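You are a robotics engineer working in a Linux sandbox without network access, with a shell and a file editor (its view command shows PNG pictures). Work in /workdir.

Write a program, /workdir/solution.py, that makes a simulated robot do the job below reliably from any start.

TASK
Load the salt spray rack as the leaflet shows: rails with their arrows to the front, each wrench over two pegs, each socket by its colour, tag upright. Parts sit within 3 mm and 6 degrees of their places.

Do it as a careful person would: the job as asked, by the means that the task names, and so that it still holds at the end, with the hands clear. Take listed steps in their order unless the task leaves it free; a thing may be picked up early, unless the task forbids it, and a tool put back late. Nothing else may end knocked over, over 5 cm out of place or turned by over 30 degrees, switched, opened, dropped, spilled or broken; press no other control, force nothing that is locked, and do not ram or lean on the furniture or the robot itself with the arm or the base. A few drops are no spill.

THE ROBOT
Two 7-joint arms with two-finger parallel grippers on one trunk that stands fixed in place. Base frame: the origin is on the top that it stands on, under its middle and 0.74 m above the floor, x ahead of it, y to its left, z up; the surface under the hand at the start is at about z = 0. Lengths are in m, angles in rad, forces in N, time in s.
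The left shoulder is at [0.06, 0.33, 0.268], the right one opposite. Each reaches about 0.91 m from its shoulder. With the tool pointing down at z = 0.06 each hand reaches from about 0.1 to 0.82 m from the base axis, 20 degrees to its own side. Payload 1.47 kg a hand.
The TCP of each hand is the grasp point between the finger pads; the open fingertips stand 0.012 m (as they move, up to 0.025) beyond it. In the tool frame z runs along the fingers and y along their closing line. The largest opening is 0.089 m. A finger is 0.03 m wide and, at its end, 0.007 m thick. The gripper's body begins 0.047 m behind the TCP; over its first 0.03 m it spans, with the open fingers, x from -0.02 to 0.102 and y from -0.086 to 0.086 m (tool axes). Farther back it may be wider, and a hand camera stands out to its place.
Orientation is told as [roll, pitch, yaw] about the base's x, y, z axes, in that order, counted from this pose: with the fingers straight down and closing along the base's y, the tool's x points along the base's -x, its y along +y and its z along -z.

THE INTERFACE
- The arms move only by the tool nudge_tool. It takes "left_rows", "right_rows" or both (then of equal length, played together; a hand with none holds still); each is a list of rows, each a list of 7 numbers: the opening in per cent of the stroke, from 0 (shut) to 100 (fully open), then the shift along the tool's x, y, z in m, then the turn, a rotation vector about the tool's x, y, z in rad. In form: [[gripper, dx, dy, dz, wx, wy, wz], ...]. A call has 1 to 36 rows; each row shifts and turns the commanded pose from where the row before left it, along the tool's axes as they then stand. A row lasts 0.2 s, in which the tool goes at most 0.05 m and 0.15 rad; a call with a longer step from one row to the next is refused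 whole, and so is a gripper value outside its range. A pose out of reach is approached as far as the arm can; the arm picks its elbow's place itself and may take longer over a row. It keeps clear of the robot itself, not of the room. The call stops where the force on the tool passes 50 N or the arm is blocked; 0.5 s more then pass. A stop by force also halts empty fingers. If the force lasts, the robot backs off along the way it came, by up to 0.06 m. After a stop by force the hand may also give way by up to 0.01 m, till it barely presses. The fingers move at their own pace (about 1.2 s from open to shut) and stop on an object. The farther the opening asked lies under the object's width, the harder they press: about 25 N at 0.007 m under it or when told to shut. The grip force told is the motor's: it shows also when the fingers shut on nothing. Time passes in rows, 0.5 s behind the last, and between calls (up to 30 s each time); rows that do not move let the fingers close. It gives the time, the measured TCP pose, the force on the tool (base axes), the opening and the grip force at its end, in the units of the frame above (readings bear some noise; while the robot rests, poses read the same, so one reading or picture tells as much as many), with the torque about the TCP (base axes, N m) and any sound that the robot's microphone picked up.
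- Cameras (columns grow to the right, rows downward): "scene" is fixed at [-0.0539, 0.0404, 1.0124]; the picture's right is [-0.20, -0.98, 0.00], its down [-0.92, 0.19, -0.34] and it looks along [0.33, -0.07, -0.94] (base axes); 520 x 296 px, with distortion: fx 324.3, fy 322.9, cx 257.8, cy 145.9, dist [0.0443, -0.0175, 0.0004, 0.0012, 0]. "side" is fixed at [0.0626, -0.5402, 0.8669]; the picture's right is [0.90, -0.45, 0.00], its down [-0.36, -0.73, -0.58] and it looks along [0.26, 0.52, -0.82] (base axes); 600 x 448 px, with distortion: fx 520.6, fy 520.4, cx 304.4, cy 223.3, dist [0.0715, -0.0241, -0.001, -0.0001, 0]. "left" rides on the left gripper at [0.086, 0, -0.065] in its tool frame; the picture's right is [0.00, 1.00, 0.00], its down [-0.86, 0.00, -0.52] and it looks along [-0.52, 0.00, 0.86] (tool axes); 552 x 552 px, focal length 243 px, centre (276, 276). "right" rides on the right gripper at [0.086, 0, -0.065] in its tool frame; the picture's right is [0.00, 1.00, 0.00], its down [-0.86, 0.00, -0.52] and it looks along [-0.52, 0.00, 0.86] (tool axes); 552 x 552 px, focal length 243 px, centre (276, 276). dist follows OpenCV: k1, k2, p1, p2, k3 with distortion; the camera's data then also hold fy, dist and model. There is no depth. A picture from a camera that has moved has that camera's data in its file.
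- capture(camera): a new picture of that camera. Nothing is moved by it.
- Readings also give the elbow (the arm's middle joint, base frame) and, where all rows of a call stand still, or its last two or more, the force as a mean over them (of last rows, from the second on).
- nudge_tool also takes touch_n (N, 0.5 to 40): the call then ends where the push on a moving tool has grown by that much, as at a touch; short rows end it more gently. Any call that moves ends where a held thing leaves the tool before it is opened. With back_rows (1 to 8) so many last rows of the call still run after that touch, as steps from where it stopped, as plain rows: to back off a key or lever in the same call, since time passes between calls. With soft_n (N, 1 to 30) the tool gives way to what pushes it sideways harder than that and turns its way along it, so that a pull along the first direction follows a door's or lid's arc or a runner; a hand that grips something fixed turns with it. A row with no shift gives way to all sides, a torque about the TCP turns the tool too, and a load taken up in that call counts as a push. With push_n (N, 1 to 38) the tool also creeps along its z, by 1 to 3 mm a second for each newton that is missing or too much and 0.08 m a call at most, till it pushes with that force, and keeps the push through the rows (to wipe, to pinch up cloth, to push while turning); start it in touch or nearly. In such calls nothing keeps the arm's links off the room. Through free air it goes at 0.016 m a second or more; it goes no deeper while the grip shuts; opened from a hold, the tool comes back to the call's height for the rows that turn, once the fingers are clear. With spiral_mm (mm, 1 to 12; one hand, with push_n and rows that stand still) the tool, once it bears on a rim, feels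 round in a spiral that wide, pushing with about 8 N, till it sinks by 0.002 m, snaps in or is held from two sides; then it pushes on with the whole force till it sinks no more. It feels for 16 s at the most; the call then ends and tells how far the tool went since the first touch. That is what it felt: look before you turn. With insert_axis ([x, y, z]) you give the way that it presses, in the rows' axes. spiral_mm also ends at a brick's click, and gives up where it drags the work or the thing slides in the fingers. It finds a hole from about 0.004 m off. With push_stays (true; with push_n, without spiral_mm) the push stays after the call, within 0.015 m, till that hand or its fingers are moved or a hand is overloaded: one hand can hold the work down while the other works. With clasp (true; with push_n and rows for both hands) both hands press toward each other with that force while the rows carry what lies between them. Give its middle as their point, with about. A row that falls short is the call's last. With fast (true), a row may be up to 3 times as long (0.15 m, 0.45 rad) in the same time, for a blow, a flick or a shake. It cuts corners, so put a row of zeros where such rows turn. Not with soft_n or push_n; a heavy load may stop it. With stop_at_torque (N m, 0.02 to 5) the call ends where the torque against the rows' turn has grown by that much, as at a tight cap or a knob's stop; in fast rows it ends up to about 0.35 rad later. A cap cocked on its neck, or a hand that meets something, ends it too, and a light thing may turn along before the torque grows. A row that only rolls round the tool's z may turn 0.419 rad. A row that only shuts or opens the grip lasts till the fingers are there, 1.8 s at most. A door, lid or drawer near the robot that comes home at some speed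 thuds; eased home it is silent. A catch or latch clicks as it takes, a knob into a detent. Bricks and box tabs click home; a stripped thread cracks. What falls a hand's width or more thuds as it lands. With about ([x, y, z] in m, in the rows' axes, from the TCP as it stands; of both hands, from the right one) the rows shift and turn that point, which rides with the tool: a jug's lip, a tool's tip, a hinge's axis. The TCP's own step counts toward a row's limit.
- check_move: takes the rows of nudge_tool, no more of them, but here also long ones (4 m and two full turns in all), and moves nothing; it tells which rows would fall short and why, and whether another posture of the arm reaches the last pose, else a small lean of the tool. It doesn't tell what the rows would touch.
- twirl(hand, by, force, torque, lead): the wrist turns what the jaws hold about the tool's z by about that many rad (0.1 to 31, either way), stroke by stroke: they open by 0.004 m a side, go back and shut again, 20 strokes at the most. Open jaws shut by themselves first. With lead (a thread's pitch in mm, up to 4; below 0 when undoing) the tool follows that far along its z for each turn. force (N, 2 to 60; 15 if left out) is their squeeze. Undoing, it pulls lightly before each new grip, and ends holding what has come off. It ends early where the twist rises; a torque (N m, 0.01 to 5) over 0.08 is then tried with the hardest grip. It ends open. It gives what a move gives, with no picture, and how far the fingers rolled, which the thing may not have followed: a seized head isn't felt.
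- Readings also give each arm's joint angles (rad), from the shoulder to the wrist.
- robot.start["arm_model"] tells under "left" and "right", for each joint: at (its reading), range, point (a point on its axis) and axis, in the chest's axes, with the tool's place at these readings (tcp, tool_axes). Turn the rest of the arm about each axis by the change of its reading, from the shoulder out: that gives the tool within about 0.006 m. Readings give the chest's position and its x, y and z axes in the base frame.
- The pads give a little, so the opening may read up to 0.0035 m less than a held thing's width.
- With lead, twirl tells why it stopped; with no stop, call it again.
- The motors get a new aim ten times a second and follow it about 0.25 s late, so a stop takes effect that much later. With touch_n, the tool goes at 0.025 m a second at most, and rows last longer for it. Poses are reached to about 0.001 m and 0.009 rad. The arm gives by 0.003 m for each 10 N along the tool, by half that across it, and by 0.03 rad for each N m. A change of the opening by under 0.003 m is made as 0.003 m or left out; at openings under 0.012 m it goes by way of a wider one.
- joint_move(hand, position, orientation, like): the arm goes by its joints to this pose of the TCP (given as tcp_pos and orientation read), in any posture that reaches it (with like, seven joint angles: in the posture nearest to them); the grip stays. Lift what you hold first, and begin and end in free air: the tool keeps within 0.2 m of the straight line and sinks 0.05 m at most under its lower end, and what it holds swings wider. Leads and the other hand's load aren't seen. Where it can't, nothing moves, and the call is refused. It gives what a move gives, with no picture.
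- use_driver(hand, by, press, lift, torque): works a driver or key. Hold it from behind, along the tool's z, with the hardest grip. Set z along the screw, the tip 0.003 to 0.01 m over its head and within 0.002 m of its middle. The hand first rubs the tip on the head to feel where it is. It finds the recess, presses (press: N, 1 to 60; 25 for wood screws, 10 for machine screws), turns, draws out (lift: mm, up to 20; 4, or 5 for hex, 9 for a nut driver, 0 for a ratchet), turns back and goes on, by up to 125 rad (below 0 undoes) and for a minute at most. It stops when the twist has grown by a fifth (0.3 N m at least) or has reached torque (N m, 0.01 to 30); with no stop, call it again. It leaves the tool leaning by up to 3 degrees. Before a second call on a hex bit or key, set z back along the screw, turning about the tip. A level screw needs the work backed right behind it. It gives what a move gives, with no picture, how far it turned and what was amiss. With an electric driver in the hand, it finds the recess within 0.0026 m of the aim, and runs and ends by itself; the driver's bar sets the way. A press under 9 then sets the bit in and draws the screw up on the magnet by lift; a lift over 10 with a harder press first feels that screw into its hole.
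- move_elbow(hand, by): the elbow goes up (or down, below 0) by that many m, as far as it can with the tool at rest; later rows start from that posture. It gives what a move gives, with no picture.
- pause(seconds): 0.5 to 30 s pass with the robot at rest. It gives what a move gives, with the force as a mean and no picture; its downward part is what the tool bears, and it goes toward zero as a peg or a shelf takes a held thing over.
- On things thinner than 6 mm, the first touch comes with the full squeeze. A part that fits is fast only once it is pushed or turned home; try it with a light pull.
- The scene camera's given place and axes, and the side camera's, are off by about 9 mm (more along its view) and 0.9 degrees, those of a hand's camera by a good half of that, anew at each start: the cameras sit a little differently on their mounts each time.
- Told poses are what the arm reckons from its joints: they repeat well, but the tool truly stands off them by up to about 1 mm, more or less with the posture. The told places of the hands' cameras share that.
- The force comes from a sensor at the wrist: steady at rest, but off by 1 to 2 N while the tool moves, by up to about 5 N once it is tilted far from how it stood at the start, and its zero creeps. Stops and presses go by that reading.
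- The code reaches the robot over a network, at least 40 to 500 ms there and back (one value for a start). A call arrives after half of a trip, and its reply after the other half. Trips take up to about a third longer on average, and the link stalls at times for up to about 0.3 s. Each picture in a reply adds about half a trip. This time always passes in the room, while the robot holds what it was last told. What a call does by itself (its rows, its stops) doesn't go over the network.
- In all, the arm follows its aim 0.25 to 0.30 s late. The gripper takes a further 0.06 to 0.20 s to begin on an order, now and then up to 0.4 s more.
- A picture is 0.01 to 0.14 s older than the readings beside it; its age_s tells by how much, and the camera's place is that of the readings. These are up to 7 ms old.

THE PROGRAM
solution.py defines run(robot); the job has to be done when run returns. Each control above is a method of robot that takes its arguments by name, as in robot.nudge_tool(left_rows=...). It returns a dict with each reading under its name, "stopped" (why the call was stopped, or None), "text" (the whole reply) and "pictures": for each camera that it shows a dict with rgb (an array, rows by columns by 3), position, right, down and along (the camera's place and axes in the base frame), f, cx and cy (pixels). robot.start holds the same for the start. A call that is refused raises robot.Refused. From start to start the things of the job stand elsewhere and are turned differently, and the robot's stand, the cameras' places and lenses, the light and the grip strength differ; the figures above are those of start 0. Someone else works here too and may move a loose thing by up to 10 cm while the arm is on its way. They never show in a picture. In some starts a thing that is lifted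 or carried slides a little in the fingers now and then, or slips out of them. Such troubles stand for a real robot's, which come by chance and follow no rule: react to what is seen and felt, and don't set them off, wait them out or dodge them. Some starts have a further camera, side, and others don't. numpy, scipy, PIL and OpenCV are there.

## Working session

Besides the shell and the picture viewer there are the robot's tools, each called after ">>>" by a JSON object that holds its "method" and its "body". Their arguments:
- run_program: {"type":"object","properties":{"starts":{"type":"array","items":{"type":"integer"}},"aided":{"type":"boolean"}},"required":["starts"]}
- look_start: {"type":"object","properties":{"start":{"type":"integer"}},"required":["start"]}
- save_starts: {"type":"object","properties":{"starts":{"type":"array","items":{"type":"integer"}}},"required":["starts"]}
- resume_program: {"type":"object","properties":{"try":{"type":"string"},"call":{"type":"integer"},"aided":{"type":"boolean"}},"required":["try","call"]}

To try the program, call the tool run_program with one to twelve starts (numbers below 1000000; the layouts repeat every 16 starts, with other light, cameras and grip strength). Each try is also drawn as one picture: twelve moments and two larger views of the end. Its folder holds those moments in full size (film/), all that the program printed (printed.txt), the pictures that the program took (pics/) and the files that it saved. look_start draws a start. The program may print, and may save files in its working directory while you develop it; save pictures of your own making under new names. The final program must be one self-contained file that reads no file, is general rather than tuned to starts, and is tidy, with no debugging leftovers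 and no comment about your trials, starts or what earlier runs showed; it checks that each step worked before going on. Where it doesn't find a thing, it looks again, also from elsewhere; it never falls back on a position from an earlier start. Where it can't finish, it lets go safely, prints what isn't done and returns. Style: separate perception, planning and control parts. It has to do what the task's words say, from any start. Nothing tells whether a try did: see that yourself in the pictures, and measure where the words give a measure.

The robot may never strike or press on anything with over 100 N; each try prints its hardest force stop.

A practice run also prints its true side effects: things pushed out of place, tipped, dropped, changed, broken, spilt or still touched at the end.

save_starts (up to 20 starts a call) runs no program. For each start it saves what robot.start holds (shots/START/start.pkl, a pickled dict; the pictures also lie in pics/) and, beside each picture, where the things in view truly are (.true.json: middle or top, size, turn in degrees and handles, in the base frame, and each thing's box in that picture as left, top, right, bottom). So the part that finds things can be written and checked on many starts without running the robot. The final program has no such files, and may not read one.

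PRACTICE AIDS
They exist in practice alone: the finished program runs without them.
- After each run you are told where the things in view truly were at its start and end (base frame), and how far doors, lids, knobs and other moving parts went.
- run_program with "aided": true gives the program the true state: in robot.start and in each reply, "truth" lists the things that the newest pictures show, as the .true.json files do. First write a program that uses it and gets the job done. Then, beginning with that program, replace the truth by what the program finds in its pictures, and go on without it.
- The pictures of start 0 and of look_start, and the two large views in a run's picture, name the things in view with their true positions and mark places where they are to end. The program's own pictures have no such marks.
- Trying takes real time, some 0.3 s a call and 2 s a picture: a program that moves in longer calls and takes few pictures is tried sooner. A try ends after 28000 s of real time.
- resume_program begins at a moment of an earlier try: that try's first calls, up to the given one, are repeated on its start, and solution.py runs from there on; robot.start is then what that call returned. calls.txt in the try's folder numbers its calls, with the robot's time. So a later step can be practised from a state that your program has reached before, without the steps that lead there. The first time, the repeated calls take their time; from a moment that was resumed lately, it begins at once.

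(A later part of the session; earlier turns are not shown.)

```bash
cd /workdir; ls; ls src dev runs; wc -l src/*; cat build.sh; cat src/00_head.py src/10_geom.py src/20_things.py
```

```text
build.sh
dev
pics
runs
shots
solution.py
src
start0
tab.py
tab2.py
v
dev:
cal.pkl
cal.py
col.py
debug_tail.py
det.py
kin0.py
lf.py
lf2.py
lib.py
m_all.py
m_base.py
m_leaf.py
m_ring.py
m_wr.py
meas.py
mk.py
mont.py
mot.py
o1.txt
o2.txt
ortho.py
par_all.pkl
par_base.pkl
par_wr.pkl
pl.py
q.py
rk.py
sc.py
scene0.pkl
scene1.pkl
scene10.pkl
scene11.pkl
scene12.pkl
scene13.pkl
scene14.pkl
scene2.pkl
scene3.pkl
scene4.pkl
scene5.pkl
scene6.pkl
scene7.pkl
scene8.pkl
scene9.pkl
snap.py
st.py
st2.py
sv.py
sv2.py

runs:
002_start1
003_start3
004_start3
006_start3
007_start3
008_start3
009_start0
010_start0
010_start10
010_start13
011_start17
011_start18
011_start19
011_start20
011_start21
011_start22
011_start23
011_start24
011_start25
011_start27
011_start28
011_start30
012_start0
012_start1
012_start21
012_start3

src:
00_head.py
10_geom.py
20_things.py
25_hand.py
30_view.py
35_search.py
40_scene.py
50_plan.py
60_arm.py
70_job.py
   18 src/00_head.py
  215 src/10_geom.py
  249 src/20_things.py
   34 src/25_hand.py
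  253 src/30_view.py
  109 src/35_search.py
  152 src/40_scene.py
  212 src/50_plan.py
   82 src/60_arm.py
  279 src/70_job.py
 1603 total
#!/bin/bash
# build.sh [debug]
cd /workdir; cat src/*.py > solution.py
if [ "$1" = debug ]; then cat dev/debug_tail.py >> solution.py; fi
python3 -c "exec(open('solution.py').read())" && wc -l solution.py
"""Loads the salt spray rack as its leaflet shows.

The file has four parts: geometry (poses and the shapes of the things), perception (finding
those shapes in the hand cameras' pictures), planning (grasps and arm postures) and control
(the moves, each one checked before the next).
"""
import itertools
from dataclasses import dataclass, field
from functools import cache, cached_property

import cv2
import numpy as np
from scipy.spatial import KDTree
from scipy.spatial.transform import Rotation

MM = 1e-3
DEG = np.pi / 180
X, Y, Z = np.eye(3)


# ======================================================================================
# Geometry: poses (4 x 4 matrices) and shapes
# ======================================================================================

def turn(rotvec):
    return cv2.Rodrigues(np.asarray(rotvec, float))[0]


def rotvec(rotation):
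    return Rotation.from_matrix(rotation[:3, :3]).as_rotvec()


def pose(position=(0, 0, 0), rotation=None):
    matrix = np.eye(4)
    matrix[:3, 3] = position
    if rotation is not None:
        matrix[:3, :3] = rotation[:3, :3]
    return matrix


def flat_pose(x, y, z=0.0, yaw=0.0):
    return pose((x, y, z), turn((0, 0, yaw)))


def inverse(matrix):
    return pose(-matrix[:3, :3].T @ matrix[:3, 3], matrix[:3, :3].T)


def apply(matrix, points):
    return np.asarray(points) @ matrix[:3, :3].T + matrix[:3, 3]


def shifted(matrix, shift):
    return pose(matrix[:3, 3] + shift, matrix)


def raised(matrix, height):
    return shifted(matrix, (0, 0, height))


def unit(vectors):
    vectors = np.asarray(vectors, float)
    return vectors / (np.linalg.norm(vectors, axis=-1, keepdims=True) + 1e-12)


def wrap(angle):
    return (angle + np.pi) % (2 * np.pi) - np.pi


def yaw_of(matrix):
    return np.arctan2(matrix[1, 0], matrix[0, 0])


def angle_between(a, b):
    return np.arccos(np.clip(unit(a) @ unit(b), -1, 1))


def angle_of(matrix):
    return np.arccos(np.clip((np.trace(matrix[:3, :3]) - 1) / 2, -1, 1))


def distance(a, b):
    return np.linalg.norm(a[:3, 3] - b[:3, 3])


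def between(a, b, share):
    return pose(a[:3, 3] + share * (b[:3, 3] - a[:3, 3]),
                a[:3, :3] @ turn(share * rotvec(inverse(a) @ b)))


class Shape:
    """A rigid thing: convex solids that hide and block, their painted skin, and their edges.

    It is built from measures in mm and kept in m. Round solids stand along the shape's z.
    """
    SIDES = 16

    def __init__(self, colour=None, spacing=2.5, grain=3.5):
        self.colour, self.spacing, self.grain = colour, spacing, grain
        self.points, self.tangents = np.zeros((0, 3)), np.zeros((0, 3))
        self.flanks = np.zeros((0, 6))      # x, y, z, radius, slope, side: outlines of round solids
        self.planes = np.zeros((0, self.SIDES + 2, 4))
        self.spheres = np.zeros((0, 4))
        self.corners = np.zeros((0, 3))
        self.skin, self.paint = np.zeros((0, 3)), np.zeros(0, object)

    @cached_property
    def middle(self):
        return (self.corners.min(0) + self.corners.max(0)) / 2

    @cached_property
    def radius(self):
        return np.linalg.norm(self.corners - self.middle, axis=1).max()

    @staticmethod
    def steps(length, spacing, least=1):
        count = max(least, int(round(length / spacing)))
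        return (np.arange(count) + 0.5) / count

    def edge(self, points, tangents):
        self.points = np.vstack([self.points, points * MM])
        self.tangents = np.vstack([self.tangents, np.broadcast_to(unit(tangents), points.shape)])

    def line(self, a, b):
        a, b = np.array(a, float), np.array(b, float)
        self.edge(a + self.steps(np.linalg.norm(b - a), self.spacing)[:, None] * (b - a), b - a)

    def outline(self, corners):
        for a, b in zip(corners, np.roll(corners, -1, axis=0)):
            self.line(a, b)

    def rectangle(self, x, y, z, width, depth):
        corners = np.array([(x + i * width / 2, y + j * depth / 2, z)
                            for i, j in ((-1, -1), (1, -1), (1, 1), (-1, 1))])
        self.outline(corners)
        return corners

    def circle(self, x, y, z, radius):
        angle = 2 * np.pi * self.steps(2 * np.pi * radius, self.spacing, 12)
        cos, sin = np.cos(angle), np.sin(angle)
        self.edge(np.c_[x + radius * cos, y + radius * sin, z + 0 * cos], np.c_[-sin, cos, 0 * cos])

    def dots(self, points, colour):
        self.skin = np.vstack([self.skin, np.reshape(points, (-1, 3)) * MM])
        self.paint = np.r_[self.paint, [colour] * (len(self.skin) - len(self.paint))]

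    def patch(self, corners, colour, grain=None):
        """Paints the face between four corners."""
        a, b, c, d = np.array(corners, float)
        across, along = (self.steps(np.linalg.norm(side), grain or self.grain) for side in (b - a, d - a))
        near, far = a + across[:, None] * (b - a), d + across[:, None] * (c - d)
        self.dots(near + along[:, None, None] * (far - near), colour)

    def hoop(self, x, y, z, radius, colour):
        """Paints a level circle."""
        angle = 2 * np.pi * self.steps(2 * np.pi * radius, self.grain)
        self.dots(np.c_[x + radius * np.cos(angle), y + radius * np.sin(angle), z + 0 * angle], colour)

    def scrape(self, x, y, z, width, depth):
        """Takes the paint off a level rectangle."""
        gone = (np.abs(self.skin / MM - (x, y, z)) < (width / 2, depth / 2, 0.7)).all(1)
        self.paint[gone] = None

    def solid(self, foot, top):
        """Adds the convex solid between two level, counter-clockwise polygons."""
        foot, top = np.array(foot) * MM, np.array(top) * MM
        normals = unit(np.cross(np.roll(foot, -1, axis=0) - foot, top - foot))
        planes = np.tile([0, 0, 1, -top[0, 2]], (self.SIDES + 2, 1))
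        planes[0] = 0, 0, -1, foot[0, 2]
        planes[2:2 + len(foot)] = np.c_[normals, -(normals * foot).sum(1)]
        corners = np.vstack([foot, top])
        middle = corners.mean(0)
        self.planes = np.concatenate([self.planes, planes[None]])
        self.spheres = np.vstack([self.spheres, [*middle, np.linalg.norm(corners - middle, axis=1).max()]])
        self.corners = np.vstack([self.corners, corners])

    def box(self, x, y, z0, z1, width, depth):
        foot, top = self.rectangle(x, y, z0, width, depth), self.rectangle(x, y, z1, width, depth)
        self.solid(foot, top)
        self.patch(top, self.colour)
        for k in range(4):
            self.line(foot[k], top[k])
            self.patch([foot[k - 1], foot[k], top[k], top[k - 1]], self.colour)

    def lathe(self, x, y, profile, bore=0.0, rims=(0, -1)):
        """Adds a round body from its (z, radius) profile; rims are the corners that show as edges."""
        angle = 2 * np.pi * np.arange(self.SIDES) / self.SIDES
        rings = [np.c_[x + r * np.cos(angle), y + r * np.sin(angle), z + 0 * angle] for z, r in profile]
        for index in rims:
            self.circle(x, y, *profile[index])
        for (z0, r0), (z1, r1), foot, top in zip(profile, profile[1:], rings, rings[1:]):
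            self.solid(foot, top)
            length = np.hypot(z1 - z0, r1 - r0)
            for t, side in itertools.product(self.steps(length, self.spacing), (-1, 1)):
                place = np.array([x, y, z0 + t * (z1 - z0), r0 + t * (r1 - r0)]) * MM
                self.flanks = np.vstack([self.flanks, [*place, (r1 - r0) / (z1 - z0), side]])
            for t in self.steps(length, self.grain):
                self.hoop(x, y, z0 + t * (z1 - z0), r0 + t * (r1 - r0), self.colour)
        height, radius = profile[-1]
        for t in self.steps(radius - bore, self.grain):
            self.hoop(x, y, height, bore + t * (radius - bore), self.colour)

    def edges_from(self, eye):
        """Edge points and their directions for an eye in the shape's frame, hidden ones included."""
        x, y, z, radius, slope, side = self.flanks.T
        reach = (radius + slope * (eye[2] - z)) / (np.hypot(eye[0] - x, eye[1] - y) + 1e-9)
        angle = np.arctan2(eye[1] - y, eye[0] - x) + side * np.arccos(np.clip(reach, -1, 1))
        cos, sin = np.cos(angle), np.sin(angle)
        points = np.vstack([self.points, np.c_[x + radius * cos, y + radius * sin, z]])
        tangents = np.vstack([self.tangents, unit(np.c_[slope * cos, slope * sin, 1 + 0 * cos])])
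        return points, tangents, np.r_[np.ones(len(self.points), bool), np.abs(reach) < 1]

    def hides(self, points, eye, margin=-0.25 * MM):
        """Which points the solids, grown by the margin, hide from the eye (all in the shape's frame)."""
        rays = eye - points
        offsets = self.spheres[None, :, :3] - points[:, None]
        along = np.clip(np.einsum('psk,pk->ps', offsets, rays) / (rays ** 2).sum(1)[:, None], 0, 1)
        miss = np.linalg.norm(offsets - along[..., None] * rays[:, None], axis=2)
        point, solid = np.nonzero(miss < self.spheres[:, 3] + 2 * max(margin, 0))
        planes = self.planes[solid]
        near = np.einsum('nfk,nk->nf', planes[..., :3], points[point]) + planes[..., 3] - margin
        far = planes[..., :3] @ eye + planes[..., 3] - margin
        crossing = near / np.where(near == far, 1e-12, near - far)
        enter = np.where(near > 0, np.where(far > 0, 2.0, crossing), 0.0).max(1)
        leave = np.where((far > 0) & (near <= 0), crossing, 1.0).min(1)
        hidden = np.zeros(len(points), bool)
        hidden[point[enter < leave]] = True
        return hidden

    def clearance(self, points):
        """How far each point (in the shape's frame) lies outside the solids, at the least."""
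        depths = points @ self.planes[..., :3].reshape(-1, 3).T + self.planes[..., 3].ravel()
        return depths.reshape(len(points), *self.planes.shape[:2]).max(2).min(1)


# ======================================================================================
# The things of the job (measures in mm) and their places on the rack
# ======================================================================================

MAST = np.array([-60, 0]) * MM
COLOURS = ('silver', 'black', 'gold', 'blue')           # of the sockets and the wrenches
PLATE = 14.0                                            # height of the rack's plate
SOCKET_PEGS = [(-112.0 + 48 * k, 85.2) for k in range(4)]
LABEL_Y = 63.3
RING, SLOT = (98.2, 78.3), (-113.3, 20.1)
RAIL_PLACE, RAIL_SPLAY = (75.2, -35.55), 15.9 * DEG     # of the right rail; the left one mirrors it
RAIL_PEGS = {'blue': (54.7, 3.35), 'gold': (18.25, 4.43), 'black': (-18.2, 5.5), 'silver': (-54.6, 6.55)}
# Half the length between the rings, their outer radius and thickness, both bores, the shaft's width.
WRENCHES = {'blue': (60.1, 8.2, 7.4, (4.3, 4.85), 7.5), 'gold': (70.1, 9.7, 8.0, (5.35, 5.9), 9.0),
            'black': (80.2, 11.2, 8.6, (6.45, 7.05), 10.3), 'silver': (90.1, 12.7, 9.2, (7.65, 8.15), 11.6)}


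def peg(shape, x, y, z0, z1, radius):
    shape.lathe(x, y, [(z0, radius), (z1 - 2, radius), (z1, radius - 1.15)])


def rack_shape():
    shape = Shape('slate', spacing=3.5, grain=7)
    shape.box(0, 0, 0, 13.6, 275.3, 231.6)
    shape.colour, shape.spacing, shape.grain = 'white', 2.0, 3.0
    for (x, y), colour in zip(SOCKET_PEGS, ('white', 'black', 'gold', 'blue')):
        peg(shape, x, y, PLATE, 34, 5.5)
        shape.scrape(x, LABEL_Y, PLATE, 44, 14)
        shape.patch(shape.rectangle(x, LABEL_Y, 14.3, 42, 12), colour, 4)
    for side, (x, y) in itertools.product((-1, 1), ((65.2, -0.45), (85.2, -70.65))):
        peg(shape, side * x, y, PLATE, 30, 4.0)
    shape.lathe(*RING, [(PLATE, 21), (30, 21)], bore=16.7)
    shape.circle(*RING, 30, 16.7)
    shape.box(*SLOT, PLATE, 26, 44, 16)
    shape.rectangle(*SLOT, 26, 38.1, 7.3)
    shape.scrape(*SLOT, 26, 39, 8)
    return shape


def rail_shape():
    shape = Shape('white')
    shape.box(0, 0, 0, 22, 22, 140)
    for y, radius in RAIL_PEGS.values():
        peg(shape, 0, y, 22, 36, radius)
    for y in (-36.45, 36.45):
        shape.scrape(0, y, 22, 11, 11)
        shape.circle(0, y, 22, 4.43)
    shape.scrape(0, 0, 22, 16, 17)
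    shape.outline([(0, -7.7, 22), (7.2, 7.45, 22), (-7.2, 7.45, 22)])
    shape.patch([(-5.5, 6.5, 22), (5.5, 6.5, 22), (0, -5, 22), (0, -5, 22)], 'red', 2)
    return shape


def wrench_shape(colour):
    half, radius, thickness, bores, width = WRENCHES[colour]
    shape = Shape(colour, spacing=1.5, grain=3)
    for side, bore in zip((-1, 1), bores):
        shape.lathe(side * half, 0, [(-thickness / 2, radius - 0.2), (thickness / 2, radius - 0.3)], bore)
        shape.circle(side * half, 0, thickness / 2, bore)
    shape.spacing = 4.0
    shape.box(0, 0, -2.5, 2.5, 2 * (half - radius + 1), width)
    return shape


def socket_shape(colour):
    shape = Shape(colour, spacing=1.5, grain=3)
    shape.lathe(0, 0, [(0, 11.2), (15, 11.2), (18, 12.7), (37.3, 12.7), (38, 12.1)], bore=10.7)
    return shape


def tag_shape():
    shape = Shape('gold', spacing=1.5, grain=3)
    shape.box(0, 0, 0, 46, 36, 4)
    return shape


def hexagon_marks():
    marks = Shape(spacing=1.5)
    marks.outline([(10.7 * np.sin(angle), 10.7 * np.cos(angle), 38) for angle in np.arange(6) * np.pi / 3])
    return marks


def tube_shape():
    shape = Shape('white', spacing=2.0)
    shape.lathe(0, 0, [(0, 15), (75, 15)], bore=11.85)
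    shape.circle(0, 0, 75, 11.85)
    return shape


def funnel_shape():
    shape = Shape('orange', spacing=2.0)
    shape.lathe(0, 0, [(0, 9.5), (1.5, 11), (15, 11)], bore=11, rims=(0,))
    shape.lathe(0, 0, [(15, 17.7), (20, 17.7), (34, 28), (46, 28)], bore=25.4, rims=(-1,))
    shape.circle(0, 0, 46, 25.4)
    return shape


def tag_holder_shape():
    shape = Shape('white')
    shape.box(0, 0, 0, 5.7, 52, 36)
    shape.box(0, 0, 5.7, 18, 44, 16)
    return shape


def funnel_holder_shape():
    shape = Shape('white')
    shape.lathe(0, 0, [(0, 26), (5, 26)], bore=16)
    shape.lathe(0, 0, [(5, 16), (24, 16)], bore=11.9)
    shape.circle(0, 0, 24, 11.9)
    return shape


def wrench_rest_shape():
    shape = Shape('wood', spacing=3.5, grain=4)
    for side in (-1, 1):
        shape.box(0, side * 37.5, 0, 14, 170, 12)
        shape.box(side * 80.5, 0, 0, 4, 9, 63)
    return shape


def leaflet_shape():
    shape = Shape('white', spacing=10, grain=8)
    foot, top = ([(-210, y, z), (210, y, z), (210, 193, z), (-210, 193, z)] for y, z in ((0, 2), (186, 264)))
    shape.solid(foot, top)
    shape.outline([foot[0], foot[1], top[1], top[0]])
    shape.patch([foot[0], foot[1], top[1], top[0]], 'white')
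    for side in (0, 1):
        shape.patch([foot[side], foot[3 - side], top[3 - side], top[side]], None)
    shape.spacing = 5
    for picture in ([(60, 12), (143, 12), (143, 79), (60, 79)], [(-153, 28), (-70, 14), (-52, 63), (-135, 75)]):
        corners = np.array([(x, 0.579 * up, 2 + 0.815 * up) for x, up in picture])
        shape.outline(corners)
        shape.patch(corners, 'black')
    return shape


def instrument_stand_shape():
    shape = Shape('slate', spacing=4, grain=6)
    shape.box(0, 0, 0, 8, 188, 63)
    shape.box(0, 0, 102, 110, 188, 40)
    for side in (-1, 1):
        shape.box(side * 91, 0, 8, 102, 6, 40)
    for x, shape.colour, radius, top in ((-58, 'white', 16, 126), (0, 'blue', 12, 127), (58, 'red', 13, 139)):
        shape.lathe(x, 0, [(110, radius), (top, radius)])
    return shape


def robot_shape():
    """The robot's two columns and its camera mast, in the base frame."""
    shape = Shape(spacing=50, grain=9)
    for side, (z0, z1, radius) in itertools.product((-1, 1), ((0, 12, 63), (12, 190, 50), (190, 340, 68))):
        shape.lathe(60, side * 330, [(z0, radius), (z1, radius)])
    shape.lathe(0, 0, [(0, 50), (68, 50)])
    shape.box(-10, 0, 68, 112, 140, 56)
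    shape.lathe(*MAST / MM, [(112, 27), (700, 27)])
    return shape


@dataclass(eq=False)
class Grip:
    """Where a part may be pinched (mm), how far the fingertips then reach past that point, and the cost."""
    middle: tuple
    axis: tuple
    width: float
    depths: tuple
    cost: float = 0.0


def round_grips(height, width, depths, cost=0.0):
    return [Grip((0, 0, height), (np.cos(angle), np.sin(angle), 0), width, depths, cost)
            for angle in np.arange(0, 180, 15) * DEG]


@dataclass(eq=False)
class Kind:
    """A sort of thing."""
    name: str
    shape: Shape
    period: float = 2 * np.pi           # the turn about z after which it fits as before; 0 if it is round
    stand: float = 0.0                  # the height of its frame where it is laid out
    grips: list = ()
    tumbles: tuple = ()                 # turns (degrees) that bring it from upright to another way to rest
    marks: Shape = None                 # fine edges that tell its turn, which the leaflet shows too
    marks_period: float = None

    @property
    def turns(self):
        """The turns about z at which it fits its place."""
        return np.arange(0, 2 * np.pi - 1e-6, self.period or 15 * DEG)

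    def rests(self, heights):
        """The poses in which it may rest on surfaces of these heights, its middle over the origin."""
        for height, tumble in itertools.product(heights, ((0, 0, 0), *self.tumbles)):
            rotation = turn(np.multiply(tumble, DEG))
            x, y, _ = rotation @ self.shape.middle
            yield pose((-x, -y, height - (self.shape.corners @ rotation[2]).min()), rotation)


def wrench_kind(colour):
    shape = wrench_shape(colour)
    grips = [Grip((x, 0, 0), Y, WRENCHES[colour][4], (8, 2.2), abs(x) / 10) for x in (0, -15, 15)]
    return Kind(f'{colour} wrench', shape, np.pi, 16.5 * MM, grips, marks=shape, marks_period=2 * np.pi)


def socket_kind(colour):
    return Kind(f'{colour} socket', socket_shape(colour), 0, grips=round_grips(27, 25.4, (9, 3)), tumbles=OVER,
                marks=hexagon_marks(), marks_period=np.pi / 3)


OVER = ((90, 0, 0), (180, 0, 0))
RACK = Kind('rack', rack_shape())
RAIL = Kind('rail', rail_shape(), tumbles=((0, 90, 0), (0, -90, 0), (90, 0, 0), (-90, 0, 0)),
            grips=[Grip((0, y, 13), X, 22, (8, 2), abs(y) / 40) for y in range(-54, 55, 18)]
            + [Grip((0, y, 18), Z, 36, (7, 2), 1) for y, _ in RAIL_PEGS.values()])
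TAG = Kind('tag', tag_shape(), np.pi, 6 * MM, tumbles=((90, 0, 0), (0, 90, 0)),
           grips=[Grip((0, 0, 34), Y, 4, (12, 4)), Grip((0, 0, 34), X, 36, (12, 4, 0.5), 1.5)])
TUBE = Kind('tube', tube_shape(), 0, tumbles=OVER, grips=round_grips(58, 30, (12, 4)) + round_grips(40, 30, (8,), 1))
FUNNEL = Kind('funnel', funnel_shape(), 0, tumbles=((62.4, 0, 0), (180, 0, 0)), grips=round_grips(40, 56, (10, 4)))
TAG_HOLDER = Kind('tag holder', tag_holder_shape(), np.pi)
FURNITURE = [Kind('leaflet', leaflet_shape()), Kind('instrument stand', instrument_stand_shape()),
             Kind('funnel holder', funnel_holder_shape(), 0), Kind('wrench rest', wrench_rest_shape(), np.pi)]


@dataclass(eq=False)
class Step:
    """A part's place in the rack's frame, and how far it goes down over its pegs or into its hole."""
    name: str
    kind: Kind
    place: np.ndarray
    depth: float


def leaflet_steps():
    def step(name, kind, x, y, z, depth, yaw=0.0):
        return Step(name or kind.name, kind, flat_pose(x * MM, y * MM, z * MM, yaw), depth * MM)

    x, y = RAIL_PLACE
    steps = [step(f'{name} rail', RAIL, side * x, y, PLATE, 16, side * RAIL_SPLAY)
             for name, side in (('left', -1), ('right', 1))]
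    steps += [step('', wrench_kind(colour), 0, y + along * np.cos(RAIL_SPLAY), 36 + WRENCHES[colour][2] / 2, 14)
              for colour, (along, _) in RAIL_PEGS.items()]
    steps += [step('', socket_kind(colour), *place, PLATE, 20) for colour, place in zip(COLOURS, SOCKET_PEGS)]
    return steps + [step('', TAG, *SLOT, PLATE, 12), step('', TUBE, *RING, PLATE, 16),
                    step('', FUNNEL, *RING, 74, 15)]


STEPS = leaflet_steps()
```

```bash
cd /workdir; cat src/25_hand.py src/30_view.py src/35_search.py
```

```text
# ======================================================================================
# The hand
# ======================================================================================

STROKE = 0.0889
DOWN = np.diag([-1.0, 1.0, -1.0])       # the tool's axes at roll, pitch and yaw 0
PALM = np.array([((-27, -54, -60), (27, 54, -45))]) * MM
BACK_OF_HAND = np.array([((-38, -54, -170), (38, 54, -60)), ((-60, -25, -125), (-30, 25, -80)),
                         ((30, -15, -105), (75, 15, -76)), ((71, -15, -105), (109, 15, -61)),
                         ((-48, -48, -290), (48, 48, -170))]) * MM


def tool_pose(position, yaw, lean=(0, 0, 0)):
    return pose(position, turn(lean) @ turn((0, 0, yaw)) @ DOWN)


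def fingertip(gap):
    """How far the fingertips stand beyond the TCP: they swing forward as they close."""
    return np.sqrt(0.055 ** 2 - (gap / 2 - 0.009) ** 2) - 0.030


def finger_boxes(gap):
    """Lower and upper corners of the boxes that make up the fingers, in the tool's frame."""
    y, z = gap / 2 / MM, fingertip(gap) / MM
    finger = [(15, 6.5, 0, 42), (8.5, 12.5, 7, 42), (15, 19, 34, 54), (15, 36, 46, 66), (18, 52, 57, 90)]
    boxes = [((-half, low, z - top), (half, high, z - bottom))
             for half, out, bottom, top in finger for low, high in ((y, y + out), (-y - out, -y))]
    return np.array(boxes) * MM


def hand_boxes(gap):
    return np.vstack([finger_boxes(gap), PALM, BACK_OF_HAND])


# ======================================================================================
# Perception 1: pictures, and shapes fitted to their edges
# ======================================================================================

# Each paint's ranges of warmth (red over blue), hue (green per warmth) and lightness.
# They are logarithms, counted from the colour of the table.
ANY = (-9, 9)
PAINTS = {'blue': ((-9, -0.27), ANY, ANY), 'gold': ((0.2, 9), (0.14, 0.8), ANY),
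          'orange': ((0.33, 9), (-0.25, 0.1), ANY), 'wood': ((0.18, 0.62), (-0.1, 0.14), ANY),
          'red': ((0.25, 9), (-9, -0.28), ANY), 'black': ((-0.27, 0.18), ANY, (-9, -0.68)),
          'white': ((-0.19, -0.035), ANY, (-0.45, 9)), 'slate': ((-0.27, -0.11), ANY, (-0.6, 0.02)),
          'silver': ((-0.27, 0.09), ANY, (-0.65, 9))}


def within(values, low, high, softness):
    margin = np.minimum((values - low) / softness(low), (high - values) / softness(high))
    return np.clip(margin + 0.5, 0, 1)


def tones_of(image):
    """Warmth, greenness and lightness of each pixel."""
    red, green, blue = np.moveaxis(np.log(image + 8), -1, 0)
    return np.stack([red - blue, green - (red + blue) / 2, (red + green + blue) / 3], -1)


@dataclass
class Camera:
    """What is learnt about a hand camera: how it truly sits on its mount, and its colour cast."""
    correction: np.ndarray = field(default_factory=pose)
    tints: list = field(default_factory=list)


class View:
    """One picture of a hand camera."""

    def __init__(self, picture, camera, tool, gap):
        self.camera, self.tool, self.gap = camera, tool, gap
        axes = np.c_[picture['right'], picture['down'], picture['along']]
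        self.told = pose(picture['position'], Rotation.from_matrix(axes).as_matrix())
        self.focal, self.centre = picture['f'], np.array([picture['cx'], picture['cy']]) - 0.5
        self.image = cv2.GaussianBlur(np.asarray(picture['rgb'], np.float32), (0, 0), 0.7)
        self.mask_hand()
        steps = np.linalg.norm(self.image[:, 1:] - self.image[:, :-1], axis=2)
        self.noise = np.median(steps[self.free[:, 1:] > 0]) + 0.3
        self.paints = {}
        tones = tones_of(self.image[self.free > 0][::7])
        self.dull = tones[(np.abs(tones[:, 0] - 0.15) < 0.25) & (tones[:, 2] > 4.2)]
        if self.eye[2] > 0.3 and len(self.dull):
            table = np.abs(self.dull[:, 0] - np.percentile(self.dull[:, 0], 72)) < 0.04
            camera.tints.append(np.median(self.dull[table, :2], axis=0))

    @property
    def pose(self):
        return self.told @ self.camera.correction

    @property
    def eye(self):
        return self.pose[:3, 3]

    @cached_property
    def tones(self):
        """The pixels' tones, counted from the table's: it is the warmest of the large dull surfaces."""
        tint = np.median(self.camera.tints, axis=0)
        table = np.abs(self.dull[:, 0] - tint[0]) < 0.04
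        lightness = np.median(self.dull[table, 2]) if table.sum() > 500 else np.log(185)
        return tones_of(self.image) - np.float32([*tint, lightness])

    def paint(self, colour):
        """How well each pixel has that paint's colour, from 0 to 1."""
        if colour not in self.paints:
            warmth, green, light = np.moveaxis(self.tones, -1, 0)
            warmths, hues, lights = PAINTS[colour]
            self.paints[colour] = (within(warmth, *warmths, lambda bound: 0.03 + 0.3 * abs(bound))
                                   * within(green / np.maximum(warmth, 0.25), *hues, lambda bound: 0.1)
                                   * within(light, *lights, lambda bound: 0.15))
        return self.paints[colour]

    def pixels(self, local):
        """Projects points given in the camera's frame."""
        return local[..., :2] / np.maximum(local[..., 2:], 1e-3) * self.focal + self.centre

    def project(self, points):
        return self.pixels(apply(inverse(self.pose), points))

    def mask_hand(self):
        """Marks the part of the picture that the hand's own fingers and body leave free."""
        self.free = np.zeros(self.image.shape[:2], np.uint8)
        self.free[3:-3, 3:-3] = 1
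        to_camera = inverse(self.pose) @ self.tool
        for box in (*finger_boxes(self.gap), *PALM):
            corners = apply(to_camera, list(itertools.product(*box.T)))
            hull = cv2.convexHull(self.pixels(corners).astype(np.int32))
            cv2.fillConvexPoly(self.free, hull, 0)
            cv2.polylines(self.free, [hull], True, 0, 5)

    def shows(self, points, blockers=()):
        """Which points lie in the free part of the picture, with none of the bodies before them."""
        column, row = np.clip(np.rint(self.project(points)), 0, len(self.free) - 1).astype(int).T
        shown = self.free[row, column] > 0
        for body in blockers:
            if shown.any() and body.near_sight(points[shown], self.eye):
                local = inverse(body.pose)
                shown[shown] = ~body.shape.hides(apply(local, points[shown]), apply(local, self.eye), 0.4 * MM)
        return shown

    def crossings(self, pixels, normals, reach):
        """Offsets and strengths (0 to 1) of the edges that cross each normal within the reach."""
        offsets = np.arange(-reach - 1, reach + 1.1, 0.5)
        lines = pixels[:, None] + offsets[:, None] * normals[:, None]
        sideways = normals[:, None, ::-1] * (1, -1)
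        left, middle, right = (sample(self.image, lines + k * sideways) for k in (-1, 0, 1))
        profile = (left + middle + right) / 3
        slope = np.linalg.norm(profile[:, 2:] - profile[:, :-2], axis=2)
        aslant = np.linalg.norm(left - right, axis=2)[:, 2:-2] / 2
        before, here, after = slope[:, :-2], slope[:, 1:-1], slope[:, 2:]
        peak = (here > before) & (here >= after) & (here > 1.5 * self.noise)
        offsets = offsets[2:-2] + 0.25 * (before - after) / np.where(peak, before - 2 * here + after, -1)
        strength = here ** 2 / (here ** 2 + (3 * self.noise) ** 2 + 4 * aslant ** 2)
        return np.where(peak, offsets, 0), np.where(peak, strength, 0)


def sample(image, pixels, interpolation=cv2.INTER_CUBIC):
    pixels = np.asarray(pixels, np.float32)
    return cv2.remap(image, pixels[..., 0], pixels[..., 1], interpolation, borderMode=cv2.BORDER_REPLICATE)


@dataclass(eq=False)
class Body:
    """A shape at a place."""
    shape: Shape
    pose: np.ndarray

    @property
    def middle(self):
        return apply(self.pose, self.shape.middle)

    @property
    def skin(self):
        return apply(self.pose, self.shape.skin)

    def near_sight(self, points, eye):
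        """Whether the body may stand between the eye and any of the points."""
        centre = self.middle - eye
        rays = points - eye
        along = np.clip(rays @ centre / (rays ** 2).sum(1), 0, 1)
        return np.linalg.norm(centre - along[:, None] * rays, axis=1).min() < self.shape.radius


class Match:
    """A body's visible edges in one view, with the picture's edges that lie near them."""

    def __init__(self, body, view, reach, blockers=()):
        self.view = view
        eye = apply(inverse(body.pose), view.eye)
        points, tangents, real = body.shape.edges_from(eye)
        real[real] = view.shows(apply(body.pose, points[real]), blockers)
        real[real] = ~body.shape.hides(points[real], eye)
        self.points = apply(body.pose, points[real])
        self.size = len(self.points)
        if not self.size:
            return
        local = apply(inverse(view.pose), self.points)
        pixels = view.pixels(local)
        stride = view.project(apply(body.pose, points[real] + MM * tangents[real])) - pixels
        normals = unit(stride)[:, ::-1] * (1, -1)
        self.weight = np.minimum(1, np.linalg.norm(stride, axis=1) * body.shape.spacing / 2.5)
        self.offsets, self.strength = view.crossings(pixels, normals, reach)
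        slope = np.c_[normals, -(normals * local[:, :2]).sum(1) / local[:, 2]] * view.focal / local[:, 2:]
        self.slope = slope @ view.pose[:3, :3].T

    def rates(self, frame):
        """Pixels that each edge point moves across its edge as the body shifts and turns in a frame."""
        slope = self.slope @ frame[:3, :3]
        return np.c_[slope, np.cross(apply(inverse(frame), self.points), slope)]

    def pull(self, moved, blur):
        """Where the picture's edges draw the points, once they have moved so far, and how firmly."""
        near = self.strength * np.exp(-0.5 * ((self.offsets - moved[:, None]) / blur) ** 2)
        total = near.sum(1)
        return (near * self.offsets).sum(1) / (total + 1e-9), self.weight * total / (total + 0.25)

    def support(self):
        """The summed strength of the picture's edges that lie on the body's."""
        return self.weight @ (self.strength * np.exp(-0.5 * (self.offsets / 0.9) ** 2)).max(1)


def settle(matches, rates, slack, spent, reach):
    """The step of the unknowns that lays the matches on their edges, and the spread that is left.

    The unknowns are held within their slack, of which earlier steps have spent a part.
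    """
    step, prior = np.zeros(len(slack)), np.diag(1 / np.square(slack))
    for blur in np.geomspace(reach / 1.7, max(reach / 4, 0.6), 7):
        normal, drive = prior.copy(), -prior @ spent
        for match, rate in zip(matches, rates):
            goal, weight = match.pull(rate @ step, blur)
            normal += rate.T @ (rate * weight[:, None]) / blur ** 2
            drive += rate.T @ (weight * goal) / blur ** 2
        step = np.linalg.solve(normal, drive)
    return step, np.linalg.inv(normal)


def stepped(step):
    return pose(step[:3], turn(step[3:]))


def slack_of(shift, tilt, lift=None, spin=None):
    """Slack in mm and degrees: level shift, tilt, rise and turn about z."""
    lift, spin = shift if lift is None else lift, tilt if spin is None else spin
    return np.maximum(np.r_[np.array([shift, shift, lift]) * MM, np.array([tilt, tilt, spin]) * DEG], 1e-6)


def fit(body, views, slack, reaches=(4, 2.5, 2), blockers=(), axes=None, riders=()):
    """The body, moved within the slack (along the given axes) to where the views show it and its riders."""
    group, spent = [body, *riders], np.zeros(6)
    for reach in reaches:
        matches = [Match(member, view, reach, [*blockers, *(other for other in group if other is not member)])
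                   for member, view in itertools.product(group, views)]
        matches = [match for match in matches if match.size]
        frame = pose(group[0].middle, axes)
        step, _ = settle(matches, [match.rates(frame) for match in matches], slack, spent, reach)
        group = [Body(member.shape, frame @ stepped(step) @ inverse(frame) @ member.pose) for member in group]
        spent += step
    return group[0]


def calibrate(bodies, views, reaches):
    """Moves the bodies on the table and corrects the cameras' mounts until all views agree."""
    cameras = list({id(view.camera): view.camera for view in views}.values())
    groups = [*bodies, *cameras, *views]
    slack = np.concatenate([slack_of(20, 0, 0, 5)] * len(bodies) + [slack_of(5, 0.6)] * len(cameras)
                           + [slack_of(0.06, 0.005)] * len(views))
    column = {id(group): slice(6 * k, 6 * k + 6) for k, group in enumerate(groups)}
    for reach in reaches:
        matches, rates = [], []
        for body, view in itertools.product(bodies, views):
            match = Match(body, view, reach, [other for other in bodies if other is not body])
            if match.size:
                rate = np.zeros((match.size, len(slack)))
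                rate[:, column[id(body)]] = match.rates(pose(body.pose[:3, 3]))
                rate[:, column[id(view)]] = rate[:, column[id(view.camera)]] = -match.rates(view.pose)
                matches.append(match)
                rates.append(rate)
        step, _ = settle(matches, rates, slack, 0 * slack, reach)
        for body in bodies:
            own = step[column[id(body)]]
            body.pose = pose(body.pose[:3, 3] + own[:3], turn(own[3:]) @ body.pose[:3, :3])
        for camera in cameras:
            camera.correction = camera.correction @ stepped(step[column[id(camera)]])
    for view in views:
        view.mask_hand()


# ======================================================================================
# Perception 2: searching the table for a thing
# ======================================================================================

class Mosaic:
    """The views laid over each other on a level grid. At a thing's own heights they agree on it."""

    def __init__(self, views, area, cell):
        self.views, self.cell = views, cell
        self.origin = np.array(area[0], float)
        self.size = tuple(int(count) for count in (np.array(area[1]) - self.origin) / cell + 1)
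        self.images = [cv2.GaussianBlur(view.image, (0, 0), 0.3 * cell * view.focal / view.eye[2])
                       for view in views]
        self.layers = {}

    def laid(self, view, image, height):
        corner = np.c_[(self.cell, 0, 0), (0, self.cell, 0), (*self.origin, height) - view.eye]
        lens = np.array([[view.focal, 0, view.centre[0]], [0, view.focal, view.centre[1]], [0, 0, 1]])
        return cv2.warpPerspective(image, lens @ view.pose[:3, :3].T @ corner, self.size,
                                   flags=cv2.INTER_LINEAR | cv2.WARP_INVERSE_MAP)

    def shares(self, height):
        """Each view's share in each cell: near views count most."""
        if (height, 'shares') not in self.layers:
            x, y = (self.origin[k] + self.cell * np.arange(self.size[k], dtype=np.float32) for k in (0, 1))
            weights = []
            for view in self.views:
                seen = cv2.erode(self.laid(view, view.free, height), None) * (view.eye[2] > height + 0.03)
                reach = (x - view.eye[0]) ** 2 + (y[:, None] - view.eye[1]) ** 2 + (height - view.eye[2]) ** 2
                weights.append((seen / reach).astype(np.float32))
            self.layers[height, 'shares'] = np.array(weights) / (sum(weights) + 1.5)
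        return self.layers[height, 'shares']

    def layer(self, height, colour=None):
        """A paint's colour at that height or, with none, the edges as doubled-angle vectors."""
        if (height, colour) not in self.layers:
            total = 0
            for view, image, share in zip(self.views, self.images, self.shares(height)):
                if colour:
                    total += share * self.laid(view, view.paint(colour), height)
                    continue
                flat = self.laid(view, image, height)
                dx, dy = (cv2.Sobel(flat, -1, *order, scale=1 / 8) for order in ((1, 0), (0, 1)))
                xx, yy, xy = (np.einsum('ijk,ijk->ij', *pair) for pair in ((dx, dx), (dy, dy), (dx, dy)))
                total += share / (xx + yy + 120) * np.array([xx - yy, 2 * xy])
            self.layers[height, colour] = total
        return self.layers[height, colour]

    def template(self, shape, rest):
        """What shows of a resting shape from above: (point, layer, weight, edge's angle) for each mark."""
        eye = apply(inverse(rest), (0, 0, 50))
        points, tangents, real = shape.edges_from(eye)
        real &= ~shape.hides(points, eye) & (np.abs(tangents @ rest[2, :3]) < 0.9)
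        groups = [(None, points[real], tangents[real] @ rest[:3, :3].T, 90)]
        colours = sorted(set(shape.paint) - {None})
        groups += [(colour, shape.skin[shape.paint == colour], None, 40 // len(colours)) for colour in colours]
        marks, step = [], 1.5 * self.cell
        for colour, points, tangents, count in groups:
            chosen = np.random.default_rng(0).permutation(len(points))[:count]
            for k, point in zip(chosen, apply(rest, points[chosen])):
                layer = self.layer(step * round(point[2] / step), colour)
                weight = (0.4 / len(colours) if colour else 1) / len(chosen)
                marks.append((point, layer, weight, None if colour else np.arctan2(*tangents[k, 1::-1])))
        return marks

    def places(self, shape, rest, period, count):
        """The most likely poses of a shape that rests in the given way, turned by up to the period."""
        marks = self.template(shape, rest)
        width, height = self.size
        best, best_yaw = np.full((height, width), -1, np.float32), np.zeros((height, width))
        pad = int(max(np.linalg.norm(mark[0][:2]) for mark in marks) / self.cell) + 2
        for yaw in np.linspace(0, period, int(period * max(pad / 2, 7)) + 1, endpoint=False):
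            total, spin = np.zeros((height + 2 * pad, width + 2 * pad), np.float32), turn((0, 0, yaw))
            for point, layer, weight, angle in marks:
                column, row = pad - np.rint((spin @ point)[:2] / self.cell).astype(int)
                window = total[row:row + height, column:column + width]
                if angle is None:
                    cv2.scaleAdd(layer, weight, window, window)
                else:
                    cv2.scaleAdd(layer[0], -weight * np.cos(2 * (angle + yaw)), window, window)
                    cv2.scaleAdd(layer[1], -weight * np.sin(2 * (angle + yaw)), window, window)
            score = total[pad:-pad, pad:-pad]
            best_yaw[score > best] = yaw
            np.maximum(best, score, out=best)
        rows, columns = np.nonzero(best == cv2.dilate(best, np.ones((9, 9))))
        order = np.argsort(-best[rows, columns])[:count]
        return [(best[row, column], flat_pose(*self.origin + self.cell * np.array([column, row]), 0,
                                              best_yaw[row, column]) @ rest)
                for row, column in zip(rows[order], columns[order])]


def likeness(body, views, blockers=()):
    """How well the views show the body's edges and its colours, each from 0 to 1."""
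    shape, edges, colours = body.shape, np.array([0, 8.0]), {}
    step = max(1, len(shape.skin) // 400)
    skin, paint = shape.skin[::step], shape.paint[::step]
    for view in views:
        match = Match(body, view, 2, blockers)
        if not match.size:
            continue
        edges += match.support(), match.weight.sum()
        shown = view.shows(apply(body.pose, skin), blockers)
        shown[shown] = ~shape.hides(skin[shown], apply(inverse(body.pose), view.eye))
        for colour in set(paint[shown]) - {None}:
            pixels = view.project(apply(body.pose, skin[shown & (paint == colour)]))
            colours.setdefault(colour, []).extend(sample(view.paint(colour), [pixels], cv2.INTER_LINEAR)[0])
    return edges[0] / edges[1], np.mean([np.mean(values) for values in colours.values()] or [0])
```

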